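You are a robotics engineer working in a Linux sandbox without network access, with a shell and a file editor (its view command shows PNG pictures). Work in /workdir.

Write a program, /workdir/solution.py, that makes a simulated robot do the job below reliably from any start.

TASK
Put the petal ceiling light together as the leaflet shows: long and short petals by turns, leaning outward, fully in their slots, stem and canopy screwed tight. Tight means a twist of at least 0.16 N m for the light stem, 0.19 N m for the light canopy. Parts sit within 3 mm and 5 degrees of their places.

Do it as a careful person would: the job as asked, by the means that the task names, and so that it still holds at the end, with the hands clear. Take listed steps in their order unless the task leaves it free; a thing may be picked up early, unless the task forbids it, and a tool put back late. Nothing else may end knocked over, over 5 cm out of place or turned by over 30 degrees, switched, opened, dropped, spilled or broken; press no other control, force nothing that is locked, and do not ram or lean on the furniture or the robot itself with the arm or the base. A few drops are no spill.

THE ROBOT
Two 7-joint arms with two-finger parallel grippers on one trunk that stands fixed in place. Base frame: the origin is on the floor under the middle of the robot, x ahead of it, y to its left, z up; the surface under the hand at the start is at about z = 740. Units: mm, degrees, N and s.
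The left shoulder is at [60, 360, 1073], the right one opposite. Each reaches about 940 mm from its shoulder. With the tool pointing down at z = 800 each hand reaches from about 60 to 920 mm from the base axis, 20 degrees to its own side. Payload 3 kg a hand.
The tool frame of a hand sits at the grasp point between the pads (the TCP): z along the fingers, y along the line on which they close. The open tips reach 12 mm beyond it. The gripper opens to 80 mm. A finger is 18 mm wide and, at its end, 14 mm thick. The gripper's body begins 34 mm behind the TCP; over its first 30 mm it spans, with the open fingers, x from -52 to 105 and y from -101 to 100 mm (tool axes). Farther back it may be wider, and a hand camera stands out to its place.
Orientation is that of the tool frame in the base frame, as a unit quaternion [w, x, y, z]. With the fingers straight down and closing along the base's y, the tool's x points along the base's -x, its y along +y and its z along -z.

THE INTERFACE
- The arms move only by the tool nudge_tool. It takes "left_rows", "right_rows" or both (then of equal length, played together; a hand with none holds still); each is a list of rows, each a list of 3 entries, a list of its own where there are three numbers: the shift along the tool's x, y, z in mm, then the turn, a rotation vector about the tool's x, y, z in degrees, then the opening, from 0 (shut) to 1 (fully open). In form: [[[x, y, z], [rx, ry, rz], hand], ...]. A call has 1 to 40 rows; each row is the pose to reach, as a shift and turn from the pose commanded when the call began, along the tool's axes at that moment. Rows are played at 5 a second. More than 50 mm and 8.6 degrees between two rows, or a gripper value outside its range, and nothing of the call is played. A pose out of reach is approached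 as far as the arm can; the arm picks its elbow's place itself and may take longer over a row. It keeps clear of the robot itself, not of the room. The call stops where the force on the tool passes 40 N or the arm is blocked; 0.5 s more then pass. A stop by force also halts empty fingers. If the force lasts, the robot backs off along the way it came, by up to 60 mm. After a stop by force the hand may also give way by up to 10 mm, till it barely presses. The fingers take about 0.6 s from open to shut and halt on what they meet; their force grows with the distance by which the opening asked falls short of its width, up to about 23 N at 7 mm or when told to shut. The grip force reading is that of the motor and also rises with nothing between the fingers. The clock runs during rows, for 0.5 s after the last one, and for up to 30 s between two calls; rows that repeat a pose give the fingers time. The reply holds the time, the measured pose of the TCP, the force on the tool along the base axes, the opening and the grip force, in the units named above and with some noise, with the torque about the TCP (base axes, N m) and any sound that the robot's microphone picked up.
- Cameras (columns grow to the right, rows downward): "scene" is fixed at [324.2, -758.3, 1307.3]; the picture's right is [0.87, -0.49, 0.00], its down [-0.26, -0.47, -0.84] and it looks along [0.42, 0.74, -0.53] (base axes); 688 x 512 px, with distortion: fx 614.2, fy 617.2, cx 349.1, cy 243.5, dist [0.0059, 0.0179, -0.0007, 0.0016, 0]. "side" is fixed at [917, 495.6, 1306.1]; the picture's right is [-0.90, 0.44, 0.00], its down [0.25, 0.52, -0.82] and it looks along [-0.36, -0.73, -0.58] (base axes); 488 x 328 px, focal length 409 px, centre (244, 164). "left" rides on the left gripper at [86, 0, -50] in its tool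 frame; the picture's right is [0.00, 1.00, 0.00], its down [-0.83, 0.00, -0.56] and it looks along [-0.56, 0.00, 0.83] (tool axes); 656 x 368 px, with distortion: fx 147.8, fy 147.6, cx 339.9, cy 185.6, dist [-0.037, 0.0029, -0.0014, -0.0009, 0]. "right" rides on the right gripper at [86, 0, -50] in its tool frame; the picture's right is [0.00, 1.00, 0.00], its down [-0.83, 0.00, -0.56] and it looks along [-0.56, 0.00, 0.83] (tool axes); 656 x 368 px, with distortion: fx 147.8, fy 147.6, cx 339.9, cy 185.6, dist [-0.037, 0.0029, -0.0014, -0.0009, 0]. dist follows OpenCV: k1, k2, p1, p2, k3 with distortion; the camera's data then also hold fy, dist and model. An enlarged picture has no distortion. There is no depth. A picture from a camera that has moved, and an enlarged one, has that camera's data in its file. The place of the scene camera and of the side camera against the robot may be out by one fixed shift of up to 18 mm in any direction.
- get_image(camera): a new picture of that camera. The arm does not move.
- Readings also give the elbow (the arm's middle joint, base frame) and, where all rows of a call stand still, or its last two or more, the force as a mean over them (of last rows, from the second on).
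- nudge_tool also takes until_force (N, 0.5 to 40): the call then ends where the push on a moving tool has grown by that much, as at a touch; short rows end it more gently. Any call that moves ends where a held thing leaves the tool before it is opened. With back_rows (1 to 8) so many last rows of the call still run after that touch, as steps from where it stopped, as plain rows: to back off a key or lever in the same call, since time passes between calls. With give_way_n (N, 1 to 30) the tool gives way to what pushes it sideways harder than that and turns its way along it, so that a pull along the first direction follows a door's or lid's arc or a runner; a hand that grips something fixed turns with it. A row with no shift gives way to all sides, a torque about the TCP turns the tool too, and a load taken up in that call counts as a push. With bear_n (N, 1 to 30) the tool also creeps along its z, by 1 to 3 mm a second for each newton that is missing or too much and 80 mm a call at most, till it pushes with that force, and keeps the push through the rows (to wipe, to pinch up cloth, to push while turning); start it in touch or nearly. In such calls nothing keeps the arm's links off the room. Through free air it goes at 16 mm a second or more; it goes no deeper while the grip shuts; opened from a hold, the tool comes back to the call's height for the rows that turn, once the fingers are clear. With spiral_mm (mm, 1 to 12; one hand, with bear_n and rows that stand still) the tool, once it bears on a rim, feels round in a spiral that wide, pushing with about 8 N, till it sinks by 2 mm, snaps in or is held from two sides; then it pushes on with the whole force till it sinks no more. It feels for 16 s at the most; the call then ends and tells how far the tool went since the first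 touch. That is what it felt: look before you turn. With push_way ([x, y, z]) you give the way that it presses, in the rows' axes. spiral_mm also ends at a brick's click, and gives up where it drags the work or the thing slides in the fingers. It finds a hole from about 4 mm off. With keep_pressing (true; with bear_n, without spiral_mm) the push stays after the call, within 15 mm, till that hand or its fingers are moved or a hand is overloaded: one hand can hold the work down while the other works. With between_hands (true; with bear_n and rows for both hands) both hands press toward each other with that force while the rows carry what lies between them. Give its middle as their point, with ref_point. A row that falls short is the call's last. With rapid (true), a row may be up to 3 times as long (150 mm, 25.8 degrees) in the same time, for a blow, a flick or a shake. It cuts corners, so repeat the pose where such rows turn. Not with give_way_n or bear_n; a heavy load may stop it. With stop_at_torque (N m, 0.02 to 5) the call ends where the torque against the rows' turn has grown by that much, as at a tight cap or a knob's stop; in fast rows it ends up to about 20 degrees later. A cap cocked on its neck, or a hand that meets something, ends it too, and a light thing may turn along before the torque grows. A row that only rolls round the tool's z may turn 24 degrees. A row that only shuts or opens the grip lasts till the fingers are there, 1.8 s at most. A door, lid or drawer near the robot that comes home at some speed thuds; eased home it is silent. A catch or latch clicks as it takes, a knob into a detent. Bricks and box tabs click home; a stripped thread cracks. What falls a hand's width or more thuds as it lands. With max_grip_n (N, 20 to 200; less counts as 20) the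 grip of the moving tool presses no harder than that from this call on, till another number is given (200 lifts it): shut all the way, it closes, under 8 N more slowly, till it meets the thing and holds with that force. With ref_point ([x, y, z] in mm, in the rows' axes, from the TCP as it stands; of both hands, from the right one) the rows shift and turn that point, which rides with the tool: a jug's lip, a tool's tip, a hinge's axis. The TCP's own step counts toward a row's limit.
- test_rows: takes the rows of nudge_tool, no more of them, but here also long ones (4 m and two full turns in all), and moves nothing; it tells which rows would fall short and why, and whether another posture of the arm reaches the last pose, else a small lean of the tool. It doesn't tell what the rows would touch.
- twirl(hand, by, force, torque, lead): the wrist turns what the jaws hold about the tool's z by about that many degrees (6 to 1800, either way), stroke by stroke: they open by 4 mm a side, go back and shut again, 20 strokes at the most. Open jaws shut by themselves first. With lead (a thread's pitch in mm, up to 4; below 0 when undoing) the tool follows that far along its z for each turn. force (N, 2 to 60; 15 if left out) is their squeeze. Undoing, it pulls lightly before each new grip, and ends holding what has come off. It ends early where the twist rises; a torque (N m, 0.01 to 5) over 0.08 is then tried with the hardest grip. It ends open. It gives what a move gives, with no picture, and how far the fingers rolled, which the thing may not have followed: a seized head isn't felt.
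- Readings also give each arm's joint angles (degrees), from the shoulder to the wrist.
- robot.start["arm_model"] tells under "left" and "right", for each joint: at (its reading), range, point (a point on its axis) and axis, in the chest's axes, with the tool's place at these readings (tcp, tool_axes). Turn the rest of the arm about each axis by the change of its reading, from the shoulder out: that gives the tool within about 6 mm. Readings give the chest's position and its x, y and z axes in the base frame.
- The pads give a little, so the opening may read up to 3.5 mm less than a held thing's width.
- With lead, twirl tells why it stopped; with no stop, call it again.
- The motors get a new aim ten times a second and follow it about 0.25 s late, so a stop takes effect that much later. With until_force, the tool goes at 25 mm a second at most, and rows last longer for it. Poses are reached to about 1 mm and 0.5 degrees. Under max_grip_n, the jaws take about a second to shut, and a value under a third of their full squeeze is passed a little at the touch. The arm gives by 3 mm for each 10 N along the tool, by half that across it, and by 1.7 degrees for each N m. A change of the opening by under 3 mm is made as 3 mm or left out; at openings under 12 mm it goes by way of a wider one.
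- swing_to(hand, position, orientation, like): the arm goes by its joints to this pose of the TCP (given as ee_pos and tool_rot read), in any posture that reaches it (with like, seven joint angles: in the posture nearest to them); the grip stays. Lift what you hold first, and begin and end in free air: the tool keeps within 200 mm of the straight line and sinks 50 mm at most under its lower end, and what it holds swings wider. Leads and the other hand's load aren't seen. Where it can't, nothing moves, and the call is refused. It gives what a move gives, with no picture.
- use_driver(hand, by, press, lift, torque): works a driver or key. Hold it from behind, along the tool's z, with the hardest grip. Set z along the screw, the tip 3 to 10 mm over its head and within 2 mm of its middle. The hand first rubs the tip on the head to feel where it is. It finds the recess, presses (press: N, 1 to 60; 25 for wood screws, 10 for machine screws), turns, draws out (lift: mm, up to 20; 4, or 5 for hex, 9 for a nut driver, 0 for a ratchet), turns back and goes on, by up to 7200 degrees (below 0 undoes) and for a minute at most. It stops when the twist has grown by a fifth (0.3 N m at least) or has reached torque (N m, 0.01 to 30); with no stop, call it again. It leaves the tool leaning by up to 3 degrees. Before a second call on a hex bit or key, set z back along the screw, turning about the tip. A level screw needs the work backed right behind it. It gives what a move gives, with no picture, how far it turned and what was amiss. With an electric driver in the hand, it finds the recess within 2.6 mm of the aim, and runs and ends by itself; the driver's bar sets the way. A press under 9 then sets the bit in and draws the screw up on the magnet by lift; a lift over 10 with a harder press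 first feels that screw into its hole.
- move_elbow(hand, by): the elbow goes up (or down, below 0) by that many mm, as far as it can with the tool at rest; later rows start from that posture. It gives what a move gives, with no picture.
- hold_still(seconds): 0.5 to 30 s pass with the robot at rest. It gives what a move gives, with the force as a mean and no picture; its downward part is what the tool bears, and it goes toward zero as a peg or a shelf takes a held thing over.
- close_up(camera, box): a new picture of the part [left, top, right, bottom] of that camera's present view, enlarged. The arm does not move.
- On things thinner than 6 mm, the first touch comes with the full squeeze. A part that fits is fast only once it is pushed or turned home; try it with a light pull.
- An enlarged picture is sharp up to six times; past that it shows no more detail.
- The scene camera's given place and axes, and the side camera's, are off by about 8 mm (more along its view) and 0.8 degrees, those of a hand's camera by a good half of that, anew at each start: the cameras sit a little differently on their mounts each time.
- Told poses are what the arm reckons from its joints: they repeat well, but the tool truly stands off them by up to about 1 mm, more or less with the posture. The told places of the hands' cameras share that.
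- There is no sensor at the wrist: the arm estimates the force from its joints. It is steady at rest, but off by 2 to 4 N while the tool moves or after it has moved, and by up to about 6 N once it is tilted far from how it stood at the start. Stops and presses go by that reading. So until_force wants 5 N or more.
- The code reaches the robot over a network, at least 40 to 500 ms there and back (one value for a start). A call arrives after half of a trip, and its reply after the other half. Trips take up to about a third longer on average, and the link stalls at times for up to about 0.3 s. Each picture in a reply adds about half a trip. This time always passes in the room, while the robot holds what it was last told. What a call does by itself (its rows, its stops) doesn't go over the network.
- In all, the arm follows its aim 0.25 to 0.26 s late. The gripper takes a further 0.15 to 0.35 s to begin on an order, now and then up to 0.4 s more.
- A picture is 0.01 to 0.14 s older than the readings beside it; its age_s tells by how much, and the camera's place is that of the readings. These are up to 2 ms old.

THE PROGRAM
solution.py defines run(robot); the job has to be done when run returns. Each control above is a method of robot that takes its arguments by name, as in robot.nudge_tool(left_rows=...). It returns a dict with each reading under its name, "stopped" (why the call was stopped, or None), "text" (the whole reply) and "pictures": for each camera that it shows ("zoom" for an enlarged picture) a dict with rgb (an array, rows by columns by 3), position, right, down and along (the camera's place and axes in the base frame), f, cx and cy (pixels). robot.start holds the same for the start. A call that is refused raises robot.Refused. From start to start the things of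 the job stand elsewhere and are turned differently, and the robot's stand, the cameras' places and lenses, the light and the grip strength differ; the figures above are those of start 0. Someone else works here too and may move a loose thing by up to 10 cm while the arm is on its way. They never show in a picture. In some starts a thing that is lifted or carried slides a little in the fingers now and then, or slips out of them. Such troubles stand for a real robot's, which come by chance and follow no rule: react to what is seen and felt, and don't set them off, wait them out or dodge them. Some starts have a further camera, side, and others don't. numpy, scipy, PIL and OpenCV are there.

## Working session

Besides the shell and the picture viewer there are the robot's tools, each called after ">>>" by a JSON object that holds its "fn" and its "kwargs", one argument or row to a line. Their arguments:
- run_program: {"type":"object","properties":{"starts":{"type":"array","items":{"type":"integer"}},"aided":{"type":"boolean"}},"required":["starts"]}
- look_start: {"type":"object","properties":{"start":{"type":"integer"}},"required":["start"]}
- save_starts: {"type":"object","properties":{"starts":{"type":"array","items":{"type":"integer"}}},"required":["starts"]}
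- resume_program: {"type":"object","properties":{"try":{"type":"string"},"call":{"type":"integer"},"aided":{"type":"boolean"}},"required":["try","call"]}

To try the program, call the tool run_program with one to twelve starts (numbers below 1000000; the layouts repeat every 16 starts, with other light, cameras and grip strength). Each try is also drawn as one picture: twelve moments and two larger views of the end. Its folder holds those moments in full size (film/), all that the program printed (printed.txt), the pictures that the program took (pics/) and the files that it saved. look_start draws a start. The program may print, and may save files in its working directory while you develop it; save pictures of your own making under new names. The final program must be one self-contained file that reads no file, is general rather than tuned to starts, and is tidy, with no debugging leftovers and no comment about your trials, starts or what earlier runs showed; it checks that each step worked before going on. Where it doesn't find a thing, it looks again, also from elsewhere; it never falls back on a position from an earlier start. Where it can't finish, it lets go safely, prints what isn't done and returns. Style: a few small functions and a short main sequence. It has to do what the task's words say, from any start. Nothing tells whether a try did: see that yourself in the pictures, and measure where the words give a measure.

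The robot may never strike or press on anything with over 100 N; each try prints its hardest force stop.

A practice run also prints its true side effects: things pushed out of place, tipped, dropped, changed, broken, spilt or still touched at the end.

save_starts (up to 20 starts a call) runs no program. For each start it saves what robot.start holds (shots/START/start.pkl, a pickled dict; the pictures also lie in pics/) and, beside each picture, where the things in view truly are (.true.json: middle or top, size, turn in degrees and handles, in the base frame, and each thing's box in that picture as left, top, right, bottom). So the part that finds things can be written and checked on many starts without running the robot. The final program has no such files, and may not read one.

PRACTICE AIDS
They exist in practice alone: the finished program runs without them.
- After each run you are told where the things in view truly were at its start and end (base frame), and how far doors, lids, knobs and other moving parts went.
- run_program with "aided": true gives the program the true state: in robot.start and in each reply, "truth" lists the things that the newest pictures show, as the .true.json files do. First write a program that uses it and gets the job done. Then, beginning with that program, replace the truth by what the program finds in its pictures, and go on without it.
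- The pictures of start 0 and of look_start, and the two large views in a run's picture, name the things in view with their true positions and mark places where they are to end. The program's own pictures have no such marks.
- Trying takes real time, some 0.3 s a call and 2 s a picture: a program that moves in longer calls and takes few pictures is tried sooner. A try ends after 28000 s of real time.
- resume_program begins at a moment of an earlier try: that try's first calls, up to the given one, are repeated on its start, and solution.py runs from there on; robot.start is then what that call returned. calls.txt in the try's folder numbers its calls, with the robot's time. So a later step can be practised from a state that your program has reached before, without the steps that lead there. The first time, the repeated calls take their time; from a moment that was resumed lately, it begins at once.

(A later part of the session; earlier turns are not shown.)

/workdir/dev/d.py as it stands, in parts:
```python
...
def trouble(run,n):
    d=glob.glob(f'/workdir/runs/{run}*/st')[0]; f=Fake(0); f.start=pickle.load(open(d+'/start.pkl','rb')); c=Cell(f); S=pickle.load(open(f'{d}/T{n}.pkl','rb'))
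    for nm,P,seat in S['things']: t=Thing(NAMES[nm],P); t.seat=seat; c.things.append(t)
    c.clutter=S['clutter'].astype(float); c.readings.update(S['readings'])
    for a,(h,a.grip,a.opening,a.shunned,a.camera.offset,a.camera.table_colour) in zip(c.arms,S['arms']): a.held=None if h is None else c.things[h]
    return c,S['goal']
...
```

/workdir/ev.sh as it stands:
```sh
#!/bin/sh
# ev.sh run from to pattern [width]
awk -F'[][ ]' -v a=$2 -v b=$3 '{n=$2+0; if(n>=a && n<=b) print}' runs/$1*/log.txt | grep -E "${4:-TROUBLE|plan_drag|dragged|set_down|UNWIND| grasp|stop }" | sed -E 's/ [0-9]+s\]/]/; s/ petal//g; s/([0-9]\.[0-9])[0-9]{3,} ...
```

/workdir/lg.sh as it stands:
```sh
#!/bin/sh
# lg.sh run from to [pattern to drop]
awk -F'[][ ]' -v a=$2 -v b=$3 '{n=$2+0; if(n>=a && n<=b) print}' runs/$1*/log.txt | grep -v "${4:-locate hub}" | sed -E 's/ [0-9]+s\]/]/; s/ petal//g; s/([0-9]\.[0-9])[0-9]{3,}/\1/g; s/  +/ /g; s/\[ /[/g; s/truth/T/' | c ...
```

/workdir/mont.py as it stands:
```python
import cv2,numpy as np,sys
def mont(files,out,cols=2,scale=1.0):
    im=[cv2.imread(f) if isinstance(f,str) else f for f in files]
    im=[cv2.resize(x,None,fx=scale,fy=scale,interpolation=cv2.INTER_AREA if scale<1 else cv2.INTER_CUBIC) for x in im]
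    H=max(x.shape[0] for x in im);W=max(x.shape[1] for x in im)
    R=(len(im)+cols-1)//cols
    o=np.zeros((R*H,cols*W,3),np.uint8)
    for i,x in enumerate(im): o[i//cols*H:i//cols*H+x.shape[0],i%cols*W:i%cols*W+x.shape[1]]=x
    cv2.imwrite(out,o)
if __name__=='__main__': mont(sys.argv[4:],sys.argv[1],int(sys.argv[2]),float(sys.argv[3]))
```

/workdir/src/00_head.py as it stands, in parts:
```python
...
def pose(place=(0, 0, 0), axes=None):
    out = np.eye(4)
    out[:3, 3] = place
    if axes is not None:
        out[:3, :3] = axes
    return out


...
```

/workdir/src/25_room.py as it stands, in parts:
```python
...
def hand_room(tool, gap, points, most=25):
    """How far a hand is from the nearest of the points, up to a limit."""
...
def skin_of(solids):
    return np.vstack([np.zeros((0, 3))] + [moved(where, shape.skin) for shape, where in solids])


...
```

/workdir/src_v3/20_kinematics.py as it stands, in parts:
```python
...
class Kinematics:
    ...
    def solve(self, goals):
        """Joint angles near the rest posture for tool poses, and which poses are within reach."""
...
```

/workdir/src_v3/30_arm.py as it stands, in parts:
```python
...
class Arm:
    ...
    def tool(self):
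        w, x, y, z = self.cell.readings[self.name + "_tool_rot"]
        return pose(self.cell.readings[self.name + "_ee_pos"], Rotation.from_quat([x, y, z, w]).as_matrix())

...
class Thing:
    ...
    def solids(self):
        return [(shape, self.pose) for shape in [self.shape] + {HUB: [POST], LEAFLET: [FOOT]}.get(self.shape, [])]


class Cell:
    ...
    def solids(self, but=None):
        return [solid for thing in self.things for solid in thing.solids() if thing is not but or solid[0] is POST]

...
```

>>> {"fn": "run_program", "kwargs": {
  "starts": [100,107,109,104,96,105],
  "aided": true
}}

```text
start 100: the program ran to its end; ended at 1046 s after 313 calls; force stops 0; side effects: none; picture: runs/028_start100/film.png
truly, at the start (base frame, mm): ceiling light hub middle [516.0, -128.0, 772.0], turned 106.0 degrees; long brass petal middle [384.0, -315.0, 746.0], turned -52.0 degrees; long brass petal middle [623.0, -392.0, 813.0], turned -90.0 degrees; long brass petal middle [669.0, -240.0, 756.0], turned 100.0 degrees; long brass petal middle [747.0, -392.0, 813.0], turned -90.0 degrees; long brass petal middle [809.0, -392.0, 813.0], turned -90.0 degrees; short copper petal middle [833.0, 104.0, 748.0], turned 109.0 degrees; short copper petal middle [661.0, -80.0, 746.0], turned -12.0 degrees; short copper petal middle [685.0, 22.0, 797.0], turned 90.0 degrees; short copper petal middle [623.0, 22.0, 797.0], turned 90.0 degrees; short copper petal middle [398.0, 52.0, 746.0], turned -83.0 degrees; opal light ring middle [671.0, -133.0, 755.0], turned -17.0 degrees; light stem middle [795.0, -163.0, 817.0], turned 90.0 degrees; light canopy middle [795.0, -243.0, 766.0], turned 90.0 degrees; miniature lamp middle [635.0, 175.0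, 757.0], turned -94.0 degrees; miniature plant middle [705.0, 165.0, 764.0], turned -83.0 degrees
truly, at the end (base frame, mm): ceiling light hub middle [514.0, -128.0, 772.0], turned 96.0 degrees; long brass petal middle [384.0, -315.0, 746.0], turned -52.0 degrees; long brass petal middle [623.0, -392.0, 813.0], turned -90.0 degrees; long brass petal middle [669.0, -240.0, 756.0], turned 100.0 degrees; long brass petal middle [747.0, -392.0, 813.0], turned -90.0 degrees; long brass petal middle [809.0, -392.0, 813.0], turned -90.0 degrees; short copper petal middle [837.0, 118.0, 748.0], turned 115.0 degrees; short copper petal middle [661.0, -80.0, 746.0], turned -12.0 degrees; short copper petal middle [688.0, 43.0, 796.0], turned 97.0 degrees; short copper petal middle [626.0, 35.0, 796.0], turned 97.0 degrees; short copper petal middle [398.0, 52.0, 746.0], turned -83.0 degrees; opal light ring middle [514.0, -128.0, 781.0], turned 80.0 degrees; light stem middle [514.0, -128.0, 865.0], turned 47.0 degrees; light canopy middle [514.0, -128.0, 944.0], turned 70.0 degrees
[]
calls 313 t1046 cpu219 mem396 [1, 0, 0, 1, 1] ['85:right arm was stopped: stopped in row 14 ', '90:canopy is not where it was']

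start 107: the program ran to its end; ended at 1356 s after 465 calls; force stops 0; side effects: none; picture: runs/028_start107/film.png
truly, at the start (base frame, mm): ceiling light hub middle [537.0, -43.0, 772.0], turned 169.0 degrees; long brass petal middle [407.0, -125.0, 746.0], turned 108.0 degrees; long brass petal middle [623.0, -242.0, 813.0], turned -90.0 degrees; long brass petal middle [685.0, -242.0, 813.0], turned -90.0 degrees; long brass petal middle [747.0, -242.0, 813.0], turned -90.0 degrees; long brass petal middle [809.0, -242.0, 813.0], turned -90.0 degrees; short copper petal middle [816.0, 281.0, 748.0], turned 126.0 degrees; short copper petal middle [747.0, 172.0, 797.0], turned 90.0 degrees; short copper petal middle [700.0, 281.0, 751.0], turned 85.0 degrees; short copper petal middle [583.0, 235.0, 748.0], turned 41.0 degrees; short copper petal middle [440.0, 176.0, 748.0], turned -118.0 degrees; opal light ring middle [651.0, -78.0, 755.0], turned -115.0 degrees; light stem middle [753.0, -25.0, 817.0], turned 93.0 degrees; light canopy middle [757.0, -105.0, 766.0], turned 93.0 degrees; brass petal block middle [685.0, -235.0, 751.0], turned -90.0 degrees; miniature lamp middle [635.0, 325.0, 757.0], turned -94.0 degrees
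truly, at the end (base frame, mm): ceiling light hub middle [537.0, -39.0, 772.0], turned 156.0 degrees; long brass petal middle [407.0, -125.0, 746.0], turned 108.0 degrees; long brass petal middle [623.0, -242.0, 813.0], turned -90.0 degrees; long brass petal middle [685.0, -242.0, 813.0], turned -90.0 degrees; long brass petal middle [747.0, -242.0, 813.0], turned -90.0 degrees; long brass petal middle [809.0, -242.0, 813.0], turned -90.0 degrees; short copper petal middle [816.0, 281.0, 748.0], turned 126.0 degrees; short copper petal middle [747.0, 172.0, 797.0], turned 90.0 degrees; short copper petal middle [700.0, 281.0, 751.0], turned 85.0 degrees; short copper petal middle [583.0, 235.0, 748.0], turned 41.0 degrees; short copper petal middle [440.0, 176.0, 748.0], turned -118.0 degrees; opal light ring middle [537.0, -39.0, 781.0], turned -174.0 degrees; light stem middle [537.0, -39.0, 865.0], turned 47.0 degrees; light canopy middle [537.0, -39.0, 944.0], turned -26.0 degrees; miniature orange cushion middle [555.0, 500.0, 753.0], turned -92.0 degrees; miniature yellow cushion middle [565.0, 425.0, 753.0], turned -91.0 degrees
['the canopy is not in the right hand']
calls 465 t1356 cpu264 mem381 [1, 0, 0, 1, 1] ['341:canopy is not in right hand']

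start 109: the program ran to its end; ended at 1281 s after 414 calls; force stops 0; side effects: none; picture: runs/028_start109/film.png
truly, at the start (base frame, mm): ceiling light hub middle [508.0, -98.0, 772.0], turned -177.0 degrees; long brass petal middle [611.0, -507.0, 760.0], turned -41.0 degrees; long brass petal middle [636.0, -199.0, 746.0], turned -146.0 degrees; long brass petal middle [691.0, -392.0, 813.0], turned -68.0 degrees; long brass petal middle [749.0, -369.0, 813.0], turned -68.0 degrees; long brass petal middle [806.0, -346.0, 813.0], turned -68.0 degrees; short copper petal middle [859.0, 72.0, 797.0], turned 90.0 degrees; short copper petal middle [861.0, 175.0, 746.0], turned 64.0 degrees; short copper petal middle [735.0, 72.0, 797.0], turned 90.0 degrees; short copper petal middle [624.0, -20.0, 746.0], turned -30.0 degrees; short copper petal middle [578.0, 72.0, 753.0], turned 147.0 degrees; opal light ring middle [586.0, 186.0, 755.0], turned -58.0 degrees; light stem middle [783.0, -149.0, 817.0], turned 86.0 degrees; light canopy middle [778.0, -229.0, 766.0], turned 86.0 degrees; miniature lamp middle [685.0, 225.0, 757.0], turned -94.0 degrees; copper petal block middle [735.0, 75.0, 751.0], turned 90.0 degrees
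truly, at the end (base frame, mm): ceiling light hub middle [511.0, -102.0, 772.0], turned 164.0 degrees; long brass petal middle [611.0, -507.0, 760.0], turned -41.0 degrees; long brass petal middle [636.0, -199.0, 746.0], turned -146.0 degrees; long brass petal middle [691.0, -392.0, 813.0], turned -68.0 degrees; long brass petal middle [749.0, -369.0, 813.0], turned -68.0 degrees; long brass petal middle [806.0, -346.0, 813.0], turned -68.0 degrees; short copper petal middle [859.0, 72.0, 797.0], turned 90.0 degrees; short copper petal middle [861.0, 175.0, 746.0], turned 64.0 degrees; short copper petal middle [735.0, 72.0, 797.0], turned 90.0 degrees; short copper petal middle [624.0, -20.0, 746.0], turned -30.0 degrees; short copper petal middle [578.0, 72.0, 753.0], turned 147.0 degrees; opal light ring middle [511.0, -103.0, 781.0], turned -43.0 degrees; light stem middle [511.0, -102.0, 865.0], turned 61.0 degrees; light canopy middle [511.0, -102.0, 944.0], turned -155.0 degrees
[]
calls 414 t1281 cpu218 mem396 [1, 0, 0, 1, 1] []

start 104: the program ran to its end; ended at 1951 s after 665 calls; force stops 0; side effects: none; picture: runs/028_start104/film.png
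truly, at the start (base frame, mm): ceiling light hub middle [578.0, -37.0, 772.0], turned -71.0 degrees; long brass petal middle [595.0, -326.0, 747.0], turned -145.0 degrees; long brass petal middle [570.0, -274.0, 813.0], turned -84.0 degrees; long brass petal middle [631.0, -267.0, 813.0], turned -84.0 degrees; long brass petal middle [799.0, -411.0, 746.0], turned -12.0 degrees; long brass petal middle [755.0, -254.0, 813.0], turned -84.0 degrees; short copper petal middle [809.0, 172.0, 797.0], turned 90.0 degrees; short copper petal middle [675.0, 64.0, 746.0], turned 31.0 degrees; short copper petal middle [685.0, 172.0, 797.0], turned 90.0 degrees; short copper petal middle [623.0, 172.0, 797.0], turned 90.0 degrees; short copper petal middle [453.0, 136.0, 746.0], turned -93.0 degrees; opal light ring middle [696.0, -101.0, 755.0], turned 12.0 degrees; light stem middle [790.0, -30.0, 817.0], turned 90.0 degrees; light canopy middle [790.0, -110.0, 766.0], turned 90.0 degrees; brass petal block middle [630.0, -260.0, 751.0], turned -84.0 degrees; miniature lamp middle [635.0, 325.0, 757.0], turned -94.0 degrees
truly, at the end (base frame, mm): ceiling light hub middle [578.0, -39.0, 772.0], turned -89.0 degrees; long brass petal middle [595.0, -326.0, 747.0], turned -145.0 degrees; long brass petal middle [570.0, -274.0, 813.0], turned -84.0 degrees; long brass petal middle [631.0, -267.0, 813.0], turned -84.0 degrees; long brass petal middle [804.0, -413.0, 746.0], turned -11.0 degrees; long brass petal middle [755.0, -254.0, 813.0], turned -84.0 degrees; short copper petal middle [809.0, 172.0, 797.0], turned 90.0 degrees; short copper petal middle [675.0, 64.0, 746.0], turned 31.0 degrees; short copper petal middle [685.0, 172.0, 797.0], turned 90.0 degrees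; short copper petal middle [623.0, 172.0, 797.0], turned 90.0 degrees; short copper petal middle [453.0, 136.0, 746.0], turned -93.0 degrees; opal light ring middle [579.0, -39.0, 781.0], turned 112.0 degrees; light stem middle [578.0, -39.0, 865.0], turned 17.0 degrees; light canopy middle [578.0, -39.0, 944.0], turned 15.0 degrees; miniature orange cushion middle [555.0, 500.0, 753.0], turned -92.0 degrees; miniature yellow cushion middle [565.0, 425.0, 753.0], turned -91.0 degrees
['no grasp is free on the ring', 'the ring is not where it was', 'the ring is not where it was', 'the ring cannot be passed to the other hand', 'the right arm falls short', 'the ring cannot be passed to the other hand', 'the ring cannot be passed to the other hand', 'the ring cannot be passed to the other hand', 'the ring cannot be passed to the other hand']
calls 665 t1951 cpu370 mem394 [1, 0, 0, 1, 1] ['182:no grasp is free on ring', '187:ring is not where it was', '233:ring is not where it was', '289:ring cannot be passed to other hand', '313:right arm falls short', '331:ring cannot be passed to other hand', '357:ring cannot be passed to other hand', '382:ring cannot be passed to other hand', '406:ring cannot be passed to other hand']

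start 96: the program ran to its end; ended at 1136 s after 464 calls; force stops 0; side effects: model cushion a tipped; model cushion a was pushed out of place; picture: runs/028_start96/film.png
truly, at the start (base frame, mm): ceiling light hub middle [644.0, -115.0, 772.0], turned 76.0 degrees; long brass petal middle [551.0, -275.0, 746.0], turned -162.0 degrees; long brass petal middle [579.0, -434.0, 813.0], turned -83.0 degrees; long brass petal middle [721.0, -270.0, 746.0], turned 125.0 degrees; long brass petal middle [702.0, -419.0, 813.0], turned -83.0 degrees; long brass petal middle [763.0, -412.0, 813.0], turned -83.0 degrees; short copper petal middle [798.0, 116.0, 751.0], turned 39.0 degrees; short copper petal middle [747.0, 22.0, 797.0], turned 90.0 degrees; short copper petal middle [702.0, 172.0, 746.0], turned -155.0 degrees; short copper petal middle [655.0, 120.0, 746.0], turned 151.0 degrees; short copper petal middle [503.0, -10.0, 746.0], turned -78.0 degrees; opal light ring middle [482.0, -194.0, 755.0], turned 76.0 degrees; light stem middle [790.0, -180.0, 817.0], turned 90.0 degrees; light canopy middle [790.0, -260.0, 766.0], turned 90.0 degrees; miniature lamp middle [635.0, 175.0, 757.0], turned -94.0 degrees; miniature yellow cushion middle [565.0, 275.0, 753.0], turned -91.0 degrees
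truly, at the end (base frame, mm): ceiling light hub middle [565.0, -49.0, 785.0], turned 57.0 degrees; long brass petal middle [551.0, -275.0, 746.0], turned -162.0 degrees; long brass petal middle [579.0, -434.0, 813.0], turned -83.0 degrees; long brass petal middle [721.0, -270.0, 746.0], turned 125.0 degrees; long brass petal middle [702.0, -419.0, 813.0], turned -83.0 degrees; long brass petal middle [763.0, -412.0, 813.0], turned -83.0 degrees; short copper petal middle [798.0, 116.0, 751.0], turned 39.0 degrees; short copper petal middle [747.0, 22.0, 797.0], turned 90.0 degrees; short copper petal middle [702.0, 172.0, 746.0], turned -155.0 degrees; short copper petal middle [655.0, 120.0, 746.0], turned 151.0 degrees; short copper petal middle [503.0, -10.0, 746.0], turned -78.0 degrees; opal light ring middle [565.0, -53.0, 793.0], turned -45.0 degrees; light stem middle [565.0, -86.0, 878.0], turned 138.0 degrees; light canopy middle [554.0, 361.0, 762.0], turned 97.0 degrees; miniature ottoman middle [695.0, 330.0, 756.0], turned -96.0 degrees; miniature side table middle [700.0, 240.0, 761.0], turned -88.0 degrees
 'too many'

calls 464 t1135 cpu352 mem424 [0, 0, 0, 0, 0] ['185:ring has been moved', '365:right arm falls short', '366:stem is not in right hand', '414:no grasp is free on ring', '419:no grasp is free on ring', '424:no grasp is free on ring', '429:no grasp is free on ring', '434:no grasp is free on ring', '439:no grasp is free on ring', '444:no grasp is free on ring', '449:no grasp is free on ring', '454:no grasp is free on ring']

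start 105: the program ran to its end; ended at 2228 s after 718 calls; force stops 0; side effects: none; picture: runs/028_start105/film.png
truly, at the start (base frame, mm): ceiling light hub middle [555.0, -31.0, 772.0], turned 11.0 degrees; long brass petal middle [414.0, -184.0, 746.0], turned 121.0 degrees; long brass petal middle [623.0, -192.0, 813.0], turned -90.0 degrees; long brass petal middle [659.0, -45.0, 748.0], turned -110.0 degrees; long brass petal middle [747.0, -192.0, 813.0], turned -90.0 degrees; long brass petal middle [733.0, -341.0, 746.0], turned -131.0 degrees; short copper petal middle [855.0, 322.0, 746.0], turned 176.0 degrees; short copper petal middle [723.0, 212.0, 797.0], turned 92.0 degrees; short copper petal middle [651.0, 113.0, 746.0], turned -45.0 degrees; short copper petal middle [552.0, 94.0, 746.0], turned -26.0 degrees; short copper petal middle [456.0, 155.0, 746.0], turned -123.0 degrees; opal light ring middle [517.0, 323.0, 755.0], turned 55.0 degrees; light stem middle [790.0, 20.0, 817.0], turned 90.0 degrees; light canopy middle [774.0, -79.0, 766.0], turned 177.0 degrees; brass petal block middle [685.0, -184.0, 751.0], turned -90.0 degrees; copper petal block middle [661.0, 212.0, 751.0], turned 92.0 degrees
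truly, at the end (base frame, mm): ceiling light hub middle [553.0, -34.0, 772.0], turned -5.0 degrees; long brass petal middle [414.0, -184.0, 746.0], turned 121.0 degrees; long brass petal middle [623.0, -192.0, 813.0], turned -90.0 degrees; long brass petal middle [659.0, -45.0, 748.0], turned -110.0 degrees; long brass petal middle [747.0, -192.0, 813.0], turned -90.0 degrees; long brass petal middle [733.0, -341.0, 746.0], turned -131.0 degrees; short copper petal middle [855.0, 322.0, 746.0], turned 176.0 degrees; short copper petal middle [723.0, 212.0, 797.0], turned 92.0 degrees; short copper petal middle [651.0, 113.0, 746.0], turned -45.0 degrees; short copper petal middle [552.0, 94.0, 746.0], turned -26.0 degrees; short copper petal middle [456.0, 155.0, 746.0], turned -123.0 degrees; opal light ring middle [553.0, -34.0, 781.0], turned 141.0 degrees; light stem middle [553.0, -34.0, 865.0], turned 12.0 degrees; light canopy middle [553.0, -34.0, 944.0], turned 122.0 degrees; miniature orange cushion middle [555.0, 550.0, 753.0], turned -92.0 degrees; miniature yellow cushion middle [565.0, 475.0, 753.0], turned -91.0 degrees
['the ring cannot be passed to the other hand', 'the ring cannot be passed to the other hand', 'the ring cannot be passed to the other hand', 'the ring cannot be passed to the other hand', 'the ring cannot be passed to the other hand', 'the ring cannot be passed to the other hand', 'the ring slipped from between the fingers', 'the ring cannot be passed to the other hand', 'the right arm falls short', 'the ring cannot be passed to the other hand', 'the ring cannot be passed to the other hand', 'the ring cannot be passed to the other hand']
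calls 718 t2228 cpu445 mem379 [1, 0, 0, 1, 1] ['204:ring cannot be passed to other hand', '226:ring cannot be passed to other hand', '248:ring cannot be passed to other hand', '272:ring cannot be passed to other hand', '295:ring cannot be passed to other hand', '320:ring cannot be passed to other hand', '343:ring slipped from between fingers', '359:ring cannot be passed to other hand', '377:right arm falls short', '395:ring cannot be passed to other hand', '418:ring cannot be passed to other hand', '441:ring cannot be passed to other hand']
```

```bash
cd /workdir; ./lg.sh 028_start96 76 416 "locate hub\|note\|done\|INSTALL" 170 | cut -c1-170 | head -90
```

```text
[76] camera right [0.08, 0.63, -3.49, -0.04, 0.08, 0.03] [642.9 -116.4 740. 0. -0. 3.8] T[1.1 1.4 15. ]
[76] stock cpu90 hub:1 rack:2 board:1 leaflet:2 ring:1 stem:1 canopy:1 short:5 long:5 clutter 38458
[76] ring[481 -195 754] stem[789 -181 817] canopy[790 -261 765] short[655 120 746] short[799 116 750] short[503 -10 745] short[702 172 745] short[747 22 796] long[720 -27
[80] locate stem[789 -181 817] [-0.2 -0.3 0.1 0. -0. 0. ] s0.60 T[0.8 1.3 0.3]
[80] grasp Fw22/36@119 tilt0 c0.0 0.3
[83] locate stem[789 -181 817] [0.2 -0.1 0. -0. 0. 0. ] s0.60 T[0.7 1.4 0.3]
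[87] touch left [0.1 -0.3 0. ] [0.2, 0.6, 0.3]
[88] closed right 21.8 [0.6, 0.2, 0.5]
[92] held right 0 True [1. -0.2 0.3 0.1 0.1 -0. ] s0.72 gap21.8 T[1.1 0.6 0.2]
[94] DROP stem[449 197 819] [-0.6 -0.5 0.6]
[102] locate canopy[790 -261 766] [-0.3 -0.4 0.5 -0.3 -0. 0. ] s0.85 T[0.4 1.3 0.5]
[102] grasp Fw56/70@29 tilt0 c0.0 0.2
[105] locate canopy[790 -261 766] [0.1 -0.1 0.2 -0.2 -0.3 0. ] s0.84 T[0.3 1.3 0.3]
[108] touch left [0.7 0.2 1.1] [1.1, 1.1, 0.8]
[109] closed right 55.4 [1.0, 1.2, 0.0]
[112] held right 0 True [-0.6 -1.3 0.5 0.4 0.4 -0. ] s0.68 gap55.4 T[0.8 1.8 -0.1]
[114] DROP canopy[487 291 841] [-0.8 0.3 0.5]
[122] locate ring[481 -195 755] [-0.6 -0.3 0.2 -0.1 0.1 -0. ] s0.91 T[1.4 0.9 0.5]
[122] grasp Fw48/62@23 tilt0 c0.1 0.4
[125] locate ring[481 -195 755] [0.2 0. 0.2 -0. -0.3 0. ] s0.91 T[1.2 0.8 0.3]
[127] touch left [0.7 0.3 -0.3] [0.8, 1.1, 0.6]
[128] closed right 45.9 [0.8, 0.9, 0.7]
[131] held right 0 True [-1.1 -0.4 0.1 0.1 0.1 -0. ] s0.97 gap45.9 T[0.7 1.6 0. ]
[132] DROP ring[473 -169 852] [0. -0.8 0.6]
[173] stock cpu44 hub:1 rack:2 board:1 leaflet:2 ring:1 stem:1 canopy:1 short:5 long:5 clutter 37977
[173] short[655 120 745] short[799 116 750] short[503 -10 745] short[702 172 745] short[747 21 795] long[720 -271 745] long[551 -276 746] long[578 -435 813] long[701 -420
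[173] chose mount ring[423 -118 754] right
[181] locate ring[423 -118 755] [-0.3 -0.6 0.9 -0. 0. 0. ] s0.91 T[1.2 1.4 0. ]
[181] grasp Fw48/62@23 tilt0 c0.1 0.6
[185] TROUBLE Lost the ring has been moved @ assemble install mount bring pick confirm
[224] stock cpu14 hub:1 rack:2 board:1 leaflet:2 ring:1 stem:1 canopy:1 short:5 long:5 clutter 35034
[224] short[655 120 747] short[799 116 750] short[502 -10 746] short[702 172 746] short[747 22 796] long[720 -271 745] long[551 -276 745] long[578 -435 813] long[701 -420
[224] chose mount ring[487 -146 754] right
[231] locate ring[486 -147 755] [-1. -1.1 1.1 0.5 -0.2 0. ] s0.87 T[1.3 1.2 0.3]
[231] grasp Fw48/62@23 tilt1 c0.1 0.2
[234] locate ring[486 -147 755] [-0. 0.1 -0. -0.5 0.3 -0. ] s0.88 T[1.4 1.2 0.3]
[237] touch left [0.4 0.6 -0.3] [0.8, 1.5, 0.2]
[238] closed right 44.2 [0.9, 1.6, 0.3]
[241] held right 0 True [0.6 -1.5 0.2 -0.4 -0.1 -0. ] s0.80 gap44.2 T[0.5 1.7 -0.1]
[246] held right 0 True [-0.3 2.5 1. -0.1 0. -0. ] s0.78 gap43.9 T[0.4 2. 0.2]
[249] held right 0 True [0.6 -0.1 -0.7 0.1 -0.1 -0. ] s0.83 gap43.9 T[1.4 0.9 0.4]
[249] lined [0.1 1.3 45.6] 0.1
[254] touch left [-0.4 -0.2 -6.3] [0.1, 1.6, 1.2]
[254] inserted [-0.5 0.2 0.3] 0.1 120.0
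[260] locate ring[643 -117 781] [-0.4 -0.3 -0.6 -0.2 0.1 -0. ] s0.87 T[0.6 1.9 0.3]
[261] seat 1.5 [0.5 -0.4 -0.2] 0.0
[261] chose mount stem[460 182 751] left
[269] locate stem[459 182 751] [0.2 0. -0.1 0.2 0.2 0. ] s0.81 T[-0.5 -0.4 -0.1]
[269] grasp w22/36@118 tilt3 c1.2 5.4
[273] locate stem[460 182 751] [-0.1 0. 0.1 -0.1 -0.1 0. ] s0.86 T[-0.5 -0.4 -0. ]
[277] touch left [0.3 0.5 -0.2] [1.2, -2.0, 2.1]
[278] closed left 21.1 [1.5, -2.2, 2.3]
[281] held left 0 True [-0.2 -0.1 0.3 0.5 -0.2 -0. ] s0.90 gap21.1 T[-0.5 -0.5 0.7]
[281] meet w22/36@60 tilt81 c1.0 [595.5 219.7 880.9] giver [0.3 -1. -0.2] taker [-0.3 0.9 -0.2]
[284] held left 0 True [-0.9 0.3 -0.8 0.6 1.1 -0. ] s0.74 gap21.1 T[-0.6 0.6 0.3]
[290] held left 2 True [-0.4 1.2 0.7 -0.3 -0.8 0. ] s0.80 gap21.1 T[0.4 1.9 0.6]
[292] held left 3 True [0.5 0.1 -0.2 -0.2 -0.2 -0. ] s0.83 gap21.1 T[0.7 1.6 -0.3]
[294] held left 3 True [1.6 0.1 0. 0.2 -1.5 -0. ] s0.82 gap21.1 T[1.6 0.4 0.7]
[296] touch left [-0.6 -0.1 0.1] [-1.7, 0.8, -2.0]
[297] closed right 18.4 [0.5, 1.8, -1.5]
[302] held right 0 True [0.2 0.5 0. -0.2 0.3 -0. ] s0.66 gap18.4 T[1.8 -0.6 0.5]
[302] meet Fw22/36@119 tilt39 c0.5 [554.1 144.5 829.5] giver [0.1 0.6 -0.8] taker [-0.1 -0.6 -0.8]
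[305] held right 0 True [1. -0.2 -1. 0.4 0.6 -11.6] s0.76 gap18.0 T[0.3 -1.3 1.6]
[310] held right 2 True [1.2 -0.4 0.3 0.5 -1.4 -0. ] s0.51 gap18.0 T[1.1 -2.6 2.2]
[312] held right 3 True [1.1 -0.6 -0.1 -0.5 -1.2 0. ] s0.48 gap18.0 T[-0.9 -3.3 2.9]
[314] held right 3 True [3.6 0.3 -0.3 0.3 -3.3 0. ] s0.49 gap18.0 T[-1.6 -6. 5.2]
[318] touch left [0.3 -0.4 0.8] [1.0, 0.2, 1.0]
[319] closed left 21.8 [0.8, 0.4, 1.0]
[326] held left 0 True [-7.6 -0.5 0.8 -0.6 8. 0. ] s0.83 gap21.4 T[0.1 -0.2 0.8]
[331] held left 0 True [0.4 -0.4 0.3 -0.3 0.2 0. ] s0.65 gap21.4 T[-0.7 -0. 0.7]
[334] held left 0 True [0.3 0.8 0. 0.2 0.7 -0. ] s0.63 gap21.4 T[-1.4 0.9 0.7]
[334] lined [-0.3 0.4 17.4] 0.6
[339] touch left [-3.9 0.3 -13.1] [2.8, -3.7, -1.3]
[339] inserted [1.7 -0.2 7.6] 0.1 -60.0
[340] stop twirl [] the twist at the wrist rose to the torque asked for
[346] locate stem[644 -115 864] [-1.9 -0.4 -8.2 -179.8 0. -0.2] s0.74 T[0.3 -0.4 7.7]
[347] chose mount stem[644 -115 864] right
[355] locate stem[643 -116 864] [1.1 1.6 -0.1 0. -0.1 -0. ] s0.70 T[0.9 1.4 7.6]
[356] grasp w22/36@11 tilt0 c1.0 5.0
[359] locate stem[643 -116 864] [-0. 0. -0. -0. -0. -0.] s0.69 T[1. 1.4 7.5]
[361] touch left [0.2 0.1 0.1] [1.2, 1.0, 1.5]
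[362] closed right 21.8 [4.3, 2.1, 1.2]
[365] TROUBLE Trouble the right arm falls short @ install mount bring pick move fall_short
[365] short [643.7 -115.8 928.4] [0. -0. -1.] [-0.1 0.8 11. -0.4 -0. -0. ] [18.5 22.8 4.6 107.8 -2.7 48.9 -99.4] [15.8 23.9 7.6 108. -4.5 48.2 -98.2] ["right joints allow
[365] set_down stem[644 -116 881]
[366] stop nudge_tool ['right_rows'] stopped in row 14 (right hand): the held thing left the tool; the commanded pose is now the measured one
[366] TROUBLE Lost the stem is not in the right hand @ empty_hands set_down travel follow play lose
[408] stock cpu46 hub:1 rack:2 board:1 leaflet:2 ring:1 stem:1 canopy:1 short:5 long:5 clutter 39953
[408] short[655 120 747] short[798 116 751] short[503 -10 745] short[702 172 746] short[747 22 796] long[720 -271 745] long[550 -276 747] long[578 -435 813] long[701 -420
[408] chose mount ring[694 319 763] left
```

```bash
cd /workdir; for s in 100 107 109 104 105; do echo == $s; ./ev.sh 028_start$s 76 800 "DROP|TROUBLE| grasp|meet|set_down|check|hub_follows" 125 | awk '/DROP/{d++} d>=3 || /DROP|TROUBLE/' | uniq -f1 | head -$([ $s = 105 ] && echo 14 || echo 26); done
```

```text
== 100
[85] TROUBLE Lost the right arm was stopped: row 14 (right hand): the arm was blocked (hand on something outside); the comman
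[90] TROUBLE Lost the canopy is not where it was
[107] DROP ring[477 195 818] [-0.3 -0.8 0.6]
== 107
[93] DROP stem[441 -464 830] [-0.1 -0.8 0.6]
[116] DROP canopy[708 -445 859] [-0.3 -0.8 0.6]
[138] DROP ring[574 -389 825] [0.8 -0.1 0.6]
[187] grasp Fw48/62@23 tilt35 c0.1 2.2
[222] grasp w22/36@118 tilt1 c1.2 5.4
[235] meet w22/36@60 tilt65 c1.0 [475.3 193. 926.7] giver [-0.2 0.9 -0.4] taker [-0. -0.9 -0.4]
[260] meet Fw22/36@119 tilt50 c0.0 [539.3 265.6 842.6] giver [-0.1 -0.7 -0.7] taker [-0.2 0.7 -0.6]
[323] hub_follows True [0.8 0.4 0.2 0. 0. -5.3] [537.8 -42.7 915.8] [0.07, 0.19, 0.17]
[330] grasp w56/70@29 tilt11 c1.0 5.2
[340] set_down canopy[708 -444 898]
[341] TROUBLE Lost the canopy is not in the right hand
[388] grasp w56/70@29 tilt12 c1.0 5.3
[398] set_down canopy[647 -407 898]
[409] grasp Fw56/70@29 tilt0 c0.0 0.2
[453] hub_follows True [0.5 3.3 0. -0. 0. -5.8] [537.1 -39. 955.9] [0.04, -0.2, -0.06]
[463] check ring [-0.2 -0.8 -0.3] 0.6 s0.87
[463] check stem [0.1 -0.2 0.1] 0.1 s0.95
[463] check canopy [0.2 -0.5 0.1] 0.2 s0.77
== 109
[92] DROP stem[456 340 825] [-0.7 0.6 -0.3]
[113] DROP canopy[474 -316 860] [-0. -0.8 0.6]
[135] DROP ring[478 176 831] [-0.8 -0.1 0.6]
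[184] grasp Fw48/62@23 tilt0 c0.1 0.3
[217] grasp w22/36@120 tilt15 c1.2 5.5
[229] meet w22/36@60 tilt77 c1.0 [490.4 203.7 811.4] giver [-0.1 -0.9 -0.3] taker [-0.2 1. -0.2]
[251] meet Fw22/36@119 tilt39 c0.1 [554.6 144.4 829.8] giver [0.1 0.6 -0.8] taker [-0.1 -0.6 -0.8]
[313] hub_follows True [2.6 -2.7 -0.1 -0. 0. -9.3] [508.4 -100.7 915.6] [-0.26, 0.13, 0.02]
[323] grasp w56/70@22 tilt1 c1.2 5.4
[334] meet Fw56/70@29 tilt90 c0.0 [564.8 175.1 1020.9] giver [-0.2 1. 0. ] taker [0.2 -1. 0. ]
[402] hub_follows True [0.5 -1.5 0. -0. -0. -9.8] [509.7 -102.5 956. ] [-0.09, -0.13, 0.56]
[412] check ring [0.6 -0.9 0.2] 0.4 s0.74
[412] check stem [0.3 0.2 0.5] 0.1 s0.93
[412] check canopy [0.1 0.5 0.5] 0.4 s0.74
== 104
[92] DROP stem[437 -469 849] [-0.8 -0.5 0.3]
[113] DROP canopy[612 -451 840] [-0.8 -0.3 0.6]
[135] DROP ring[478 297 822] [-0.8 -0.3 0.6]
[182] TROUBLE Trouble no grasp is free on the ring
[187] TROUBLE Lost the ring is not where it was
[278] grasp w48/62@20 tilt19 c1.2 6.1
[289] TROUBLE Trouble the ring cannot be passed to the other hand
[289] set_down ring[534 369 898]
[307] grasp w48/62@24 tilt20 c1.2 6.4
[313] TROUBLE Trouble the right arm falls short
[321] grasp w48/62@22 tilt4 c1.0 5.2
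[331] TROUBLE Trouble the ring cannot be passed to the other hand
[331] set_down ring[521 319 898]
[348] grasp w48/62@6 tilt20 c1.2 6.4
[357] TROUBLE Trouble the ring cannot be passed to the other hand
[357] set_down ring[519 323 898]
[372] grasp w48/62@8 tilt4 c1.0 5.1
[382] TROUBLE Trouble the ring cannot be passed to the other hand
[382] set_down ring[618 -498 898]
[395] grasp w48/62@24 tilt15 c1.2 5.6
[406] TROUBLE Trouble the ring cannot be passed to the other hand
[406] set_down ring[620 -499 898]
[420] grasp Fw48/62@23 tilt0 c0.1 3.2
[466] grasp w22/36@120 tilt15 c1.2 5.5
[478] meet w22/36@60 tilt75 c1.0 [598.2 221.8 881.8] giver [-0.2 1. -0.1] taker [-0. -1. -0.3]
[500] meet Fw22/36@119 tilt47 c0.0 [526.3 255.5 838.3] giver [-0. -0.8 -0.7] taker [-0.4 0.6 -0.7]
== 105
[95] DROP stem[502 -472 843] [-0.8 0.5 0.3]
[121] DROP canopy[553 -346 810] [-0.8 -0.3 0.6]
[143] DROP ring[476 -316 843] [-0.6 0.5 0.6]
[193] grasp w48/62@8 tilt7 c1.2 6.4
[204] TROUBLE Trouble the ring cannot be passed to the other hand
[204] set_down ring[491 -410 898]
[215] grasp w48/62@8 tilt7 c1.0 5.1
[226] TROUBLE Trouble the ring cannot be passed to the other hand
[226] set_down ring[619 -481 898]
[237] grasp w48/62@22 tilt7 c1.2 5.3
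[248] TROUBLE Trouble the ring cannot be passed to the other hand
[248] set_down ring[619 -481 897]
[260] grasp w48/62@8 tilt7 c1.0 8.1
[272] TROUBLE Trouble the ring cannot be passed to the other hand
```

```bash
cd /workdir; ./lg.sh 028_start100 78 90 xx 220; sed -n 83,87p runs/028_start100/calls.txt | cut -c1-200; cd dev; python3 - <<'E'
from d import *
c,g=trouble('028_start100',85); a=c.arms[0]
print(a.tool.round(2),g.round(2),a.joints,a.kinematics.solve(a.tool)[0], c.readings['text'][-500:])
for th in c.things:
    S=skin_of(th.solids()); r=hand_room(a.tool,a.gap,S,60)
    if r<60: print(th.shape.name,th.pose[:3,3],r)
print('clutter',hand_room(a.tool,a.gap,c.clutter,60))
E
```

```text
[80] locate stem[794 -163 817] [-0.6 -0.9 0. 0. -0.1 0. ] s0.66 T[0.8 0.5 0.1]
[80] grasp Fw22/36@119 tilt0 c0.1 0.6
[83] locate stem[794 -163 809] [-0.1 0.3 -8.2 180. 0. -0.1] s0.68 T[0.9 0.2 8.2]
[85] stop nudge_tool ['right_rows'] stopped in row 14 (right hand): the arm was blocked (hand on something outside); the commanded pose is now the
[85] TROUBLE Lost the right arm was stopped: stopped in row 14 (right hand): the arm was blocked (hand on something outside); the commanded pose is now the measured one @ _run_code _drop pick move follow
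[90] TROUBLE Lost the canopy is not where it was @ _run_code _drop examine locate
83 185.0 s close_up
84 192.4 s nudge_tool
85 195.7 s nudge_tool
86 201.8 s nudge_tool
87 205.2 s nudge_tool
[[  -0.86   -0.51   -0.02  796.1 ]
 [   0.47   -0.8     0.37 -167.3 ]
 [  -0.2     0.31    0.93 1016.7 ]
 [   0.      0.      0.      1.  ]] [[  -0.87   -0.5     0.    793.95]
 [  -0.5     0.87    0.   -163.53]
 [  -0.     -0.     -1.    926.93]
 [   0.      0.      0.      1.  ]] [-14.4  93.7  50.5  45.8  95.9 110.  -65.1] [[-16.58  89.    54.84  51.    90.72 108.19 -67.08]] es: [-14.4, 93.7, 50.5, 45.8, 95.9, 110.0, -65.1]
right_elbow: [378.0, -376.0, 1000.0]
right joints allow a turn about the tool's z of: [180.0, -140.0]
the right wrist leant on something, up to 44 N
chest position: [0.0, 1.0, 1072.8]
chest axes: [[1.0, 0.0003, 0.0], [-0.0003, 1.0, -0.0009], [0.0, 0.0009, 1.0]]
hardest press of base, trunk or arm so far: 43 N
stops so far: 1
stopped in row 14 (right hand): the arm was blocked (hand on something outside); the commanded pose is now the measured one
rack [ 686.06 -384.3   740.23] 5.892529887483306
board [ 795.36 -162.3   738.38] -19.868759439626047
leaflet [ 851.38 -184.27  746.63] -10.352132618450923
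stem [ 794.07 -163.13  877.77] -17.26647711790949
canopy [ 795.18 -242.48  746.86] -45.310125717726564
long petal [ 678.59 -297.98  763.57] 32.9384527521791
long petal [ 747.52 -355.32  764.94] 35.393221283
long petal [ 809.35 -354.42  765.39] 9.1533835621468
clutter 60.0
```

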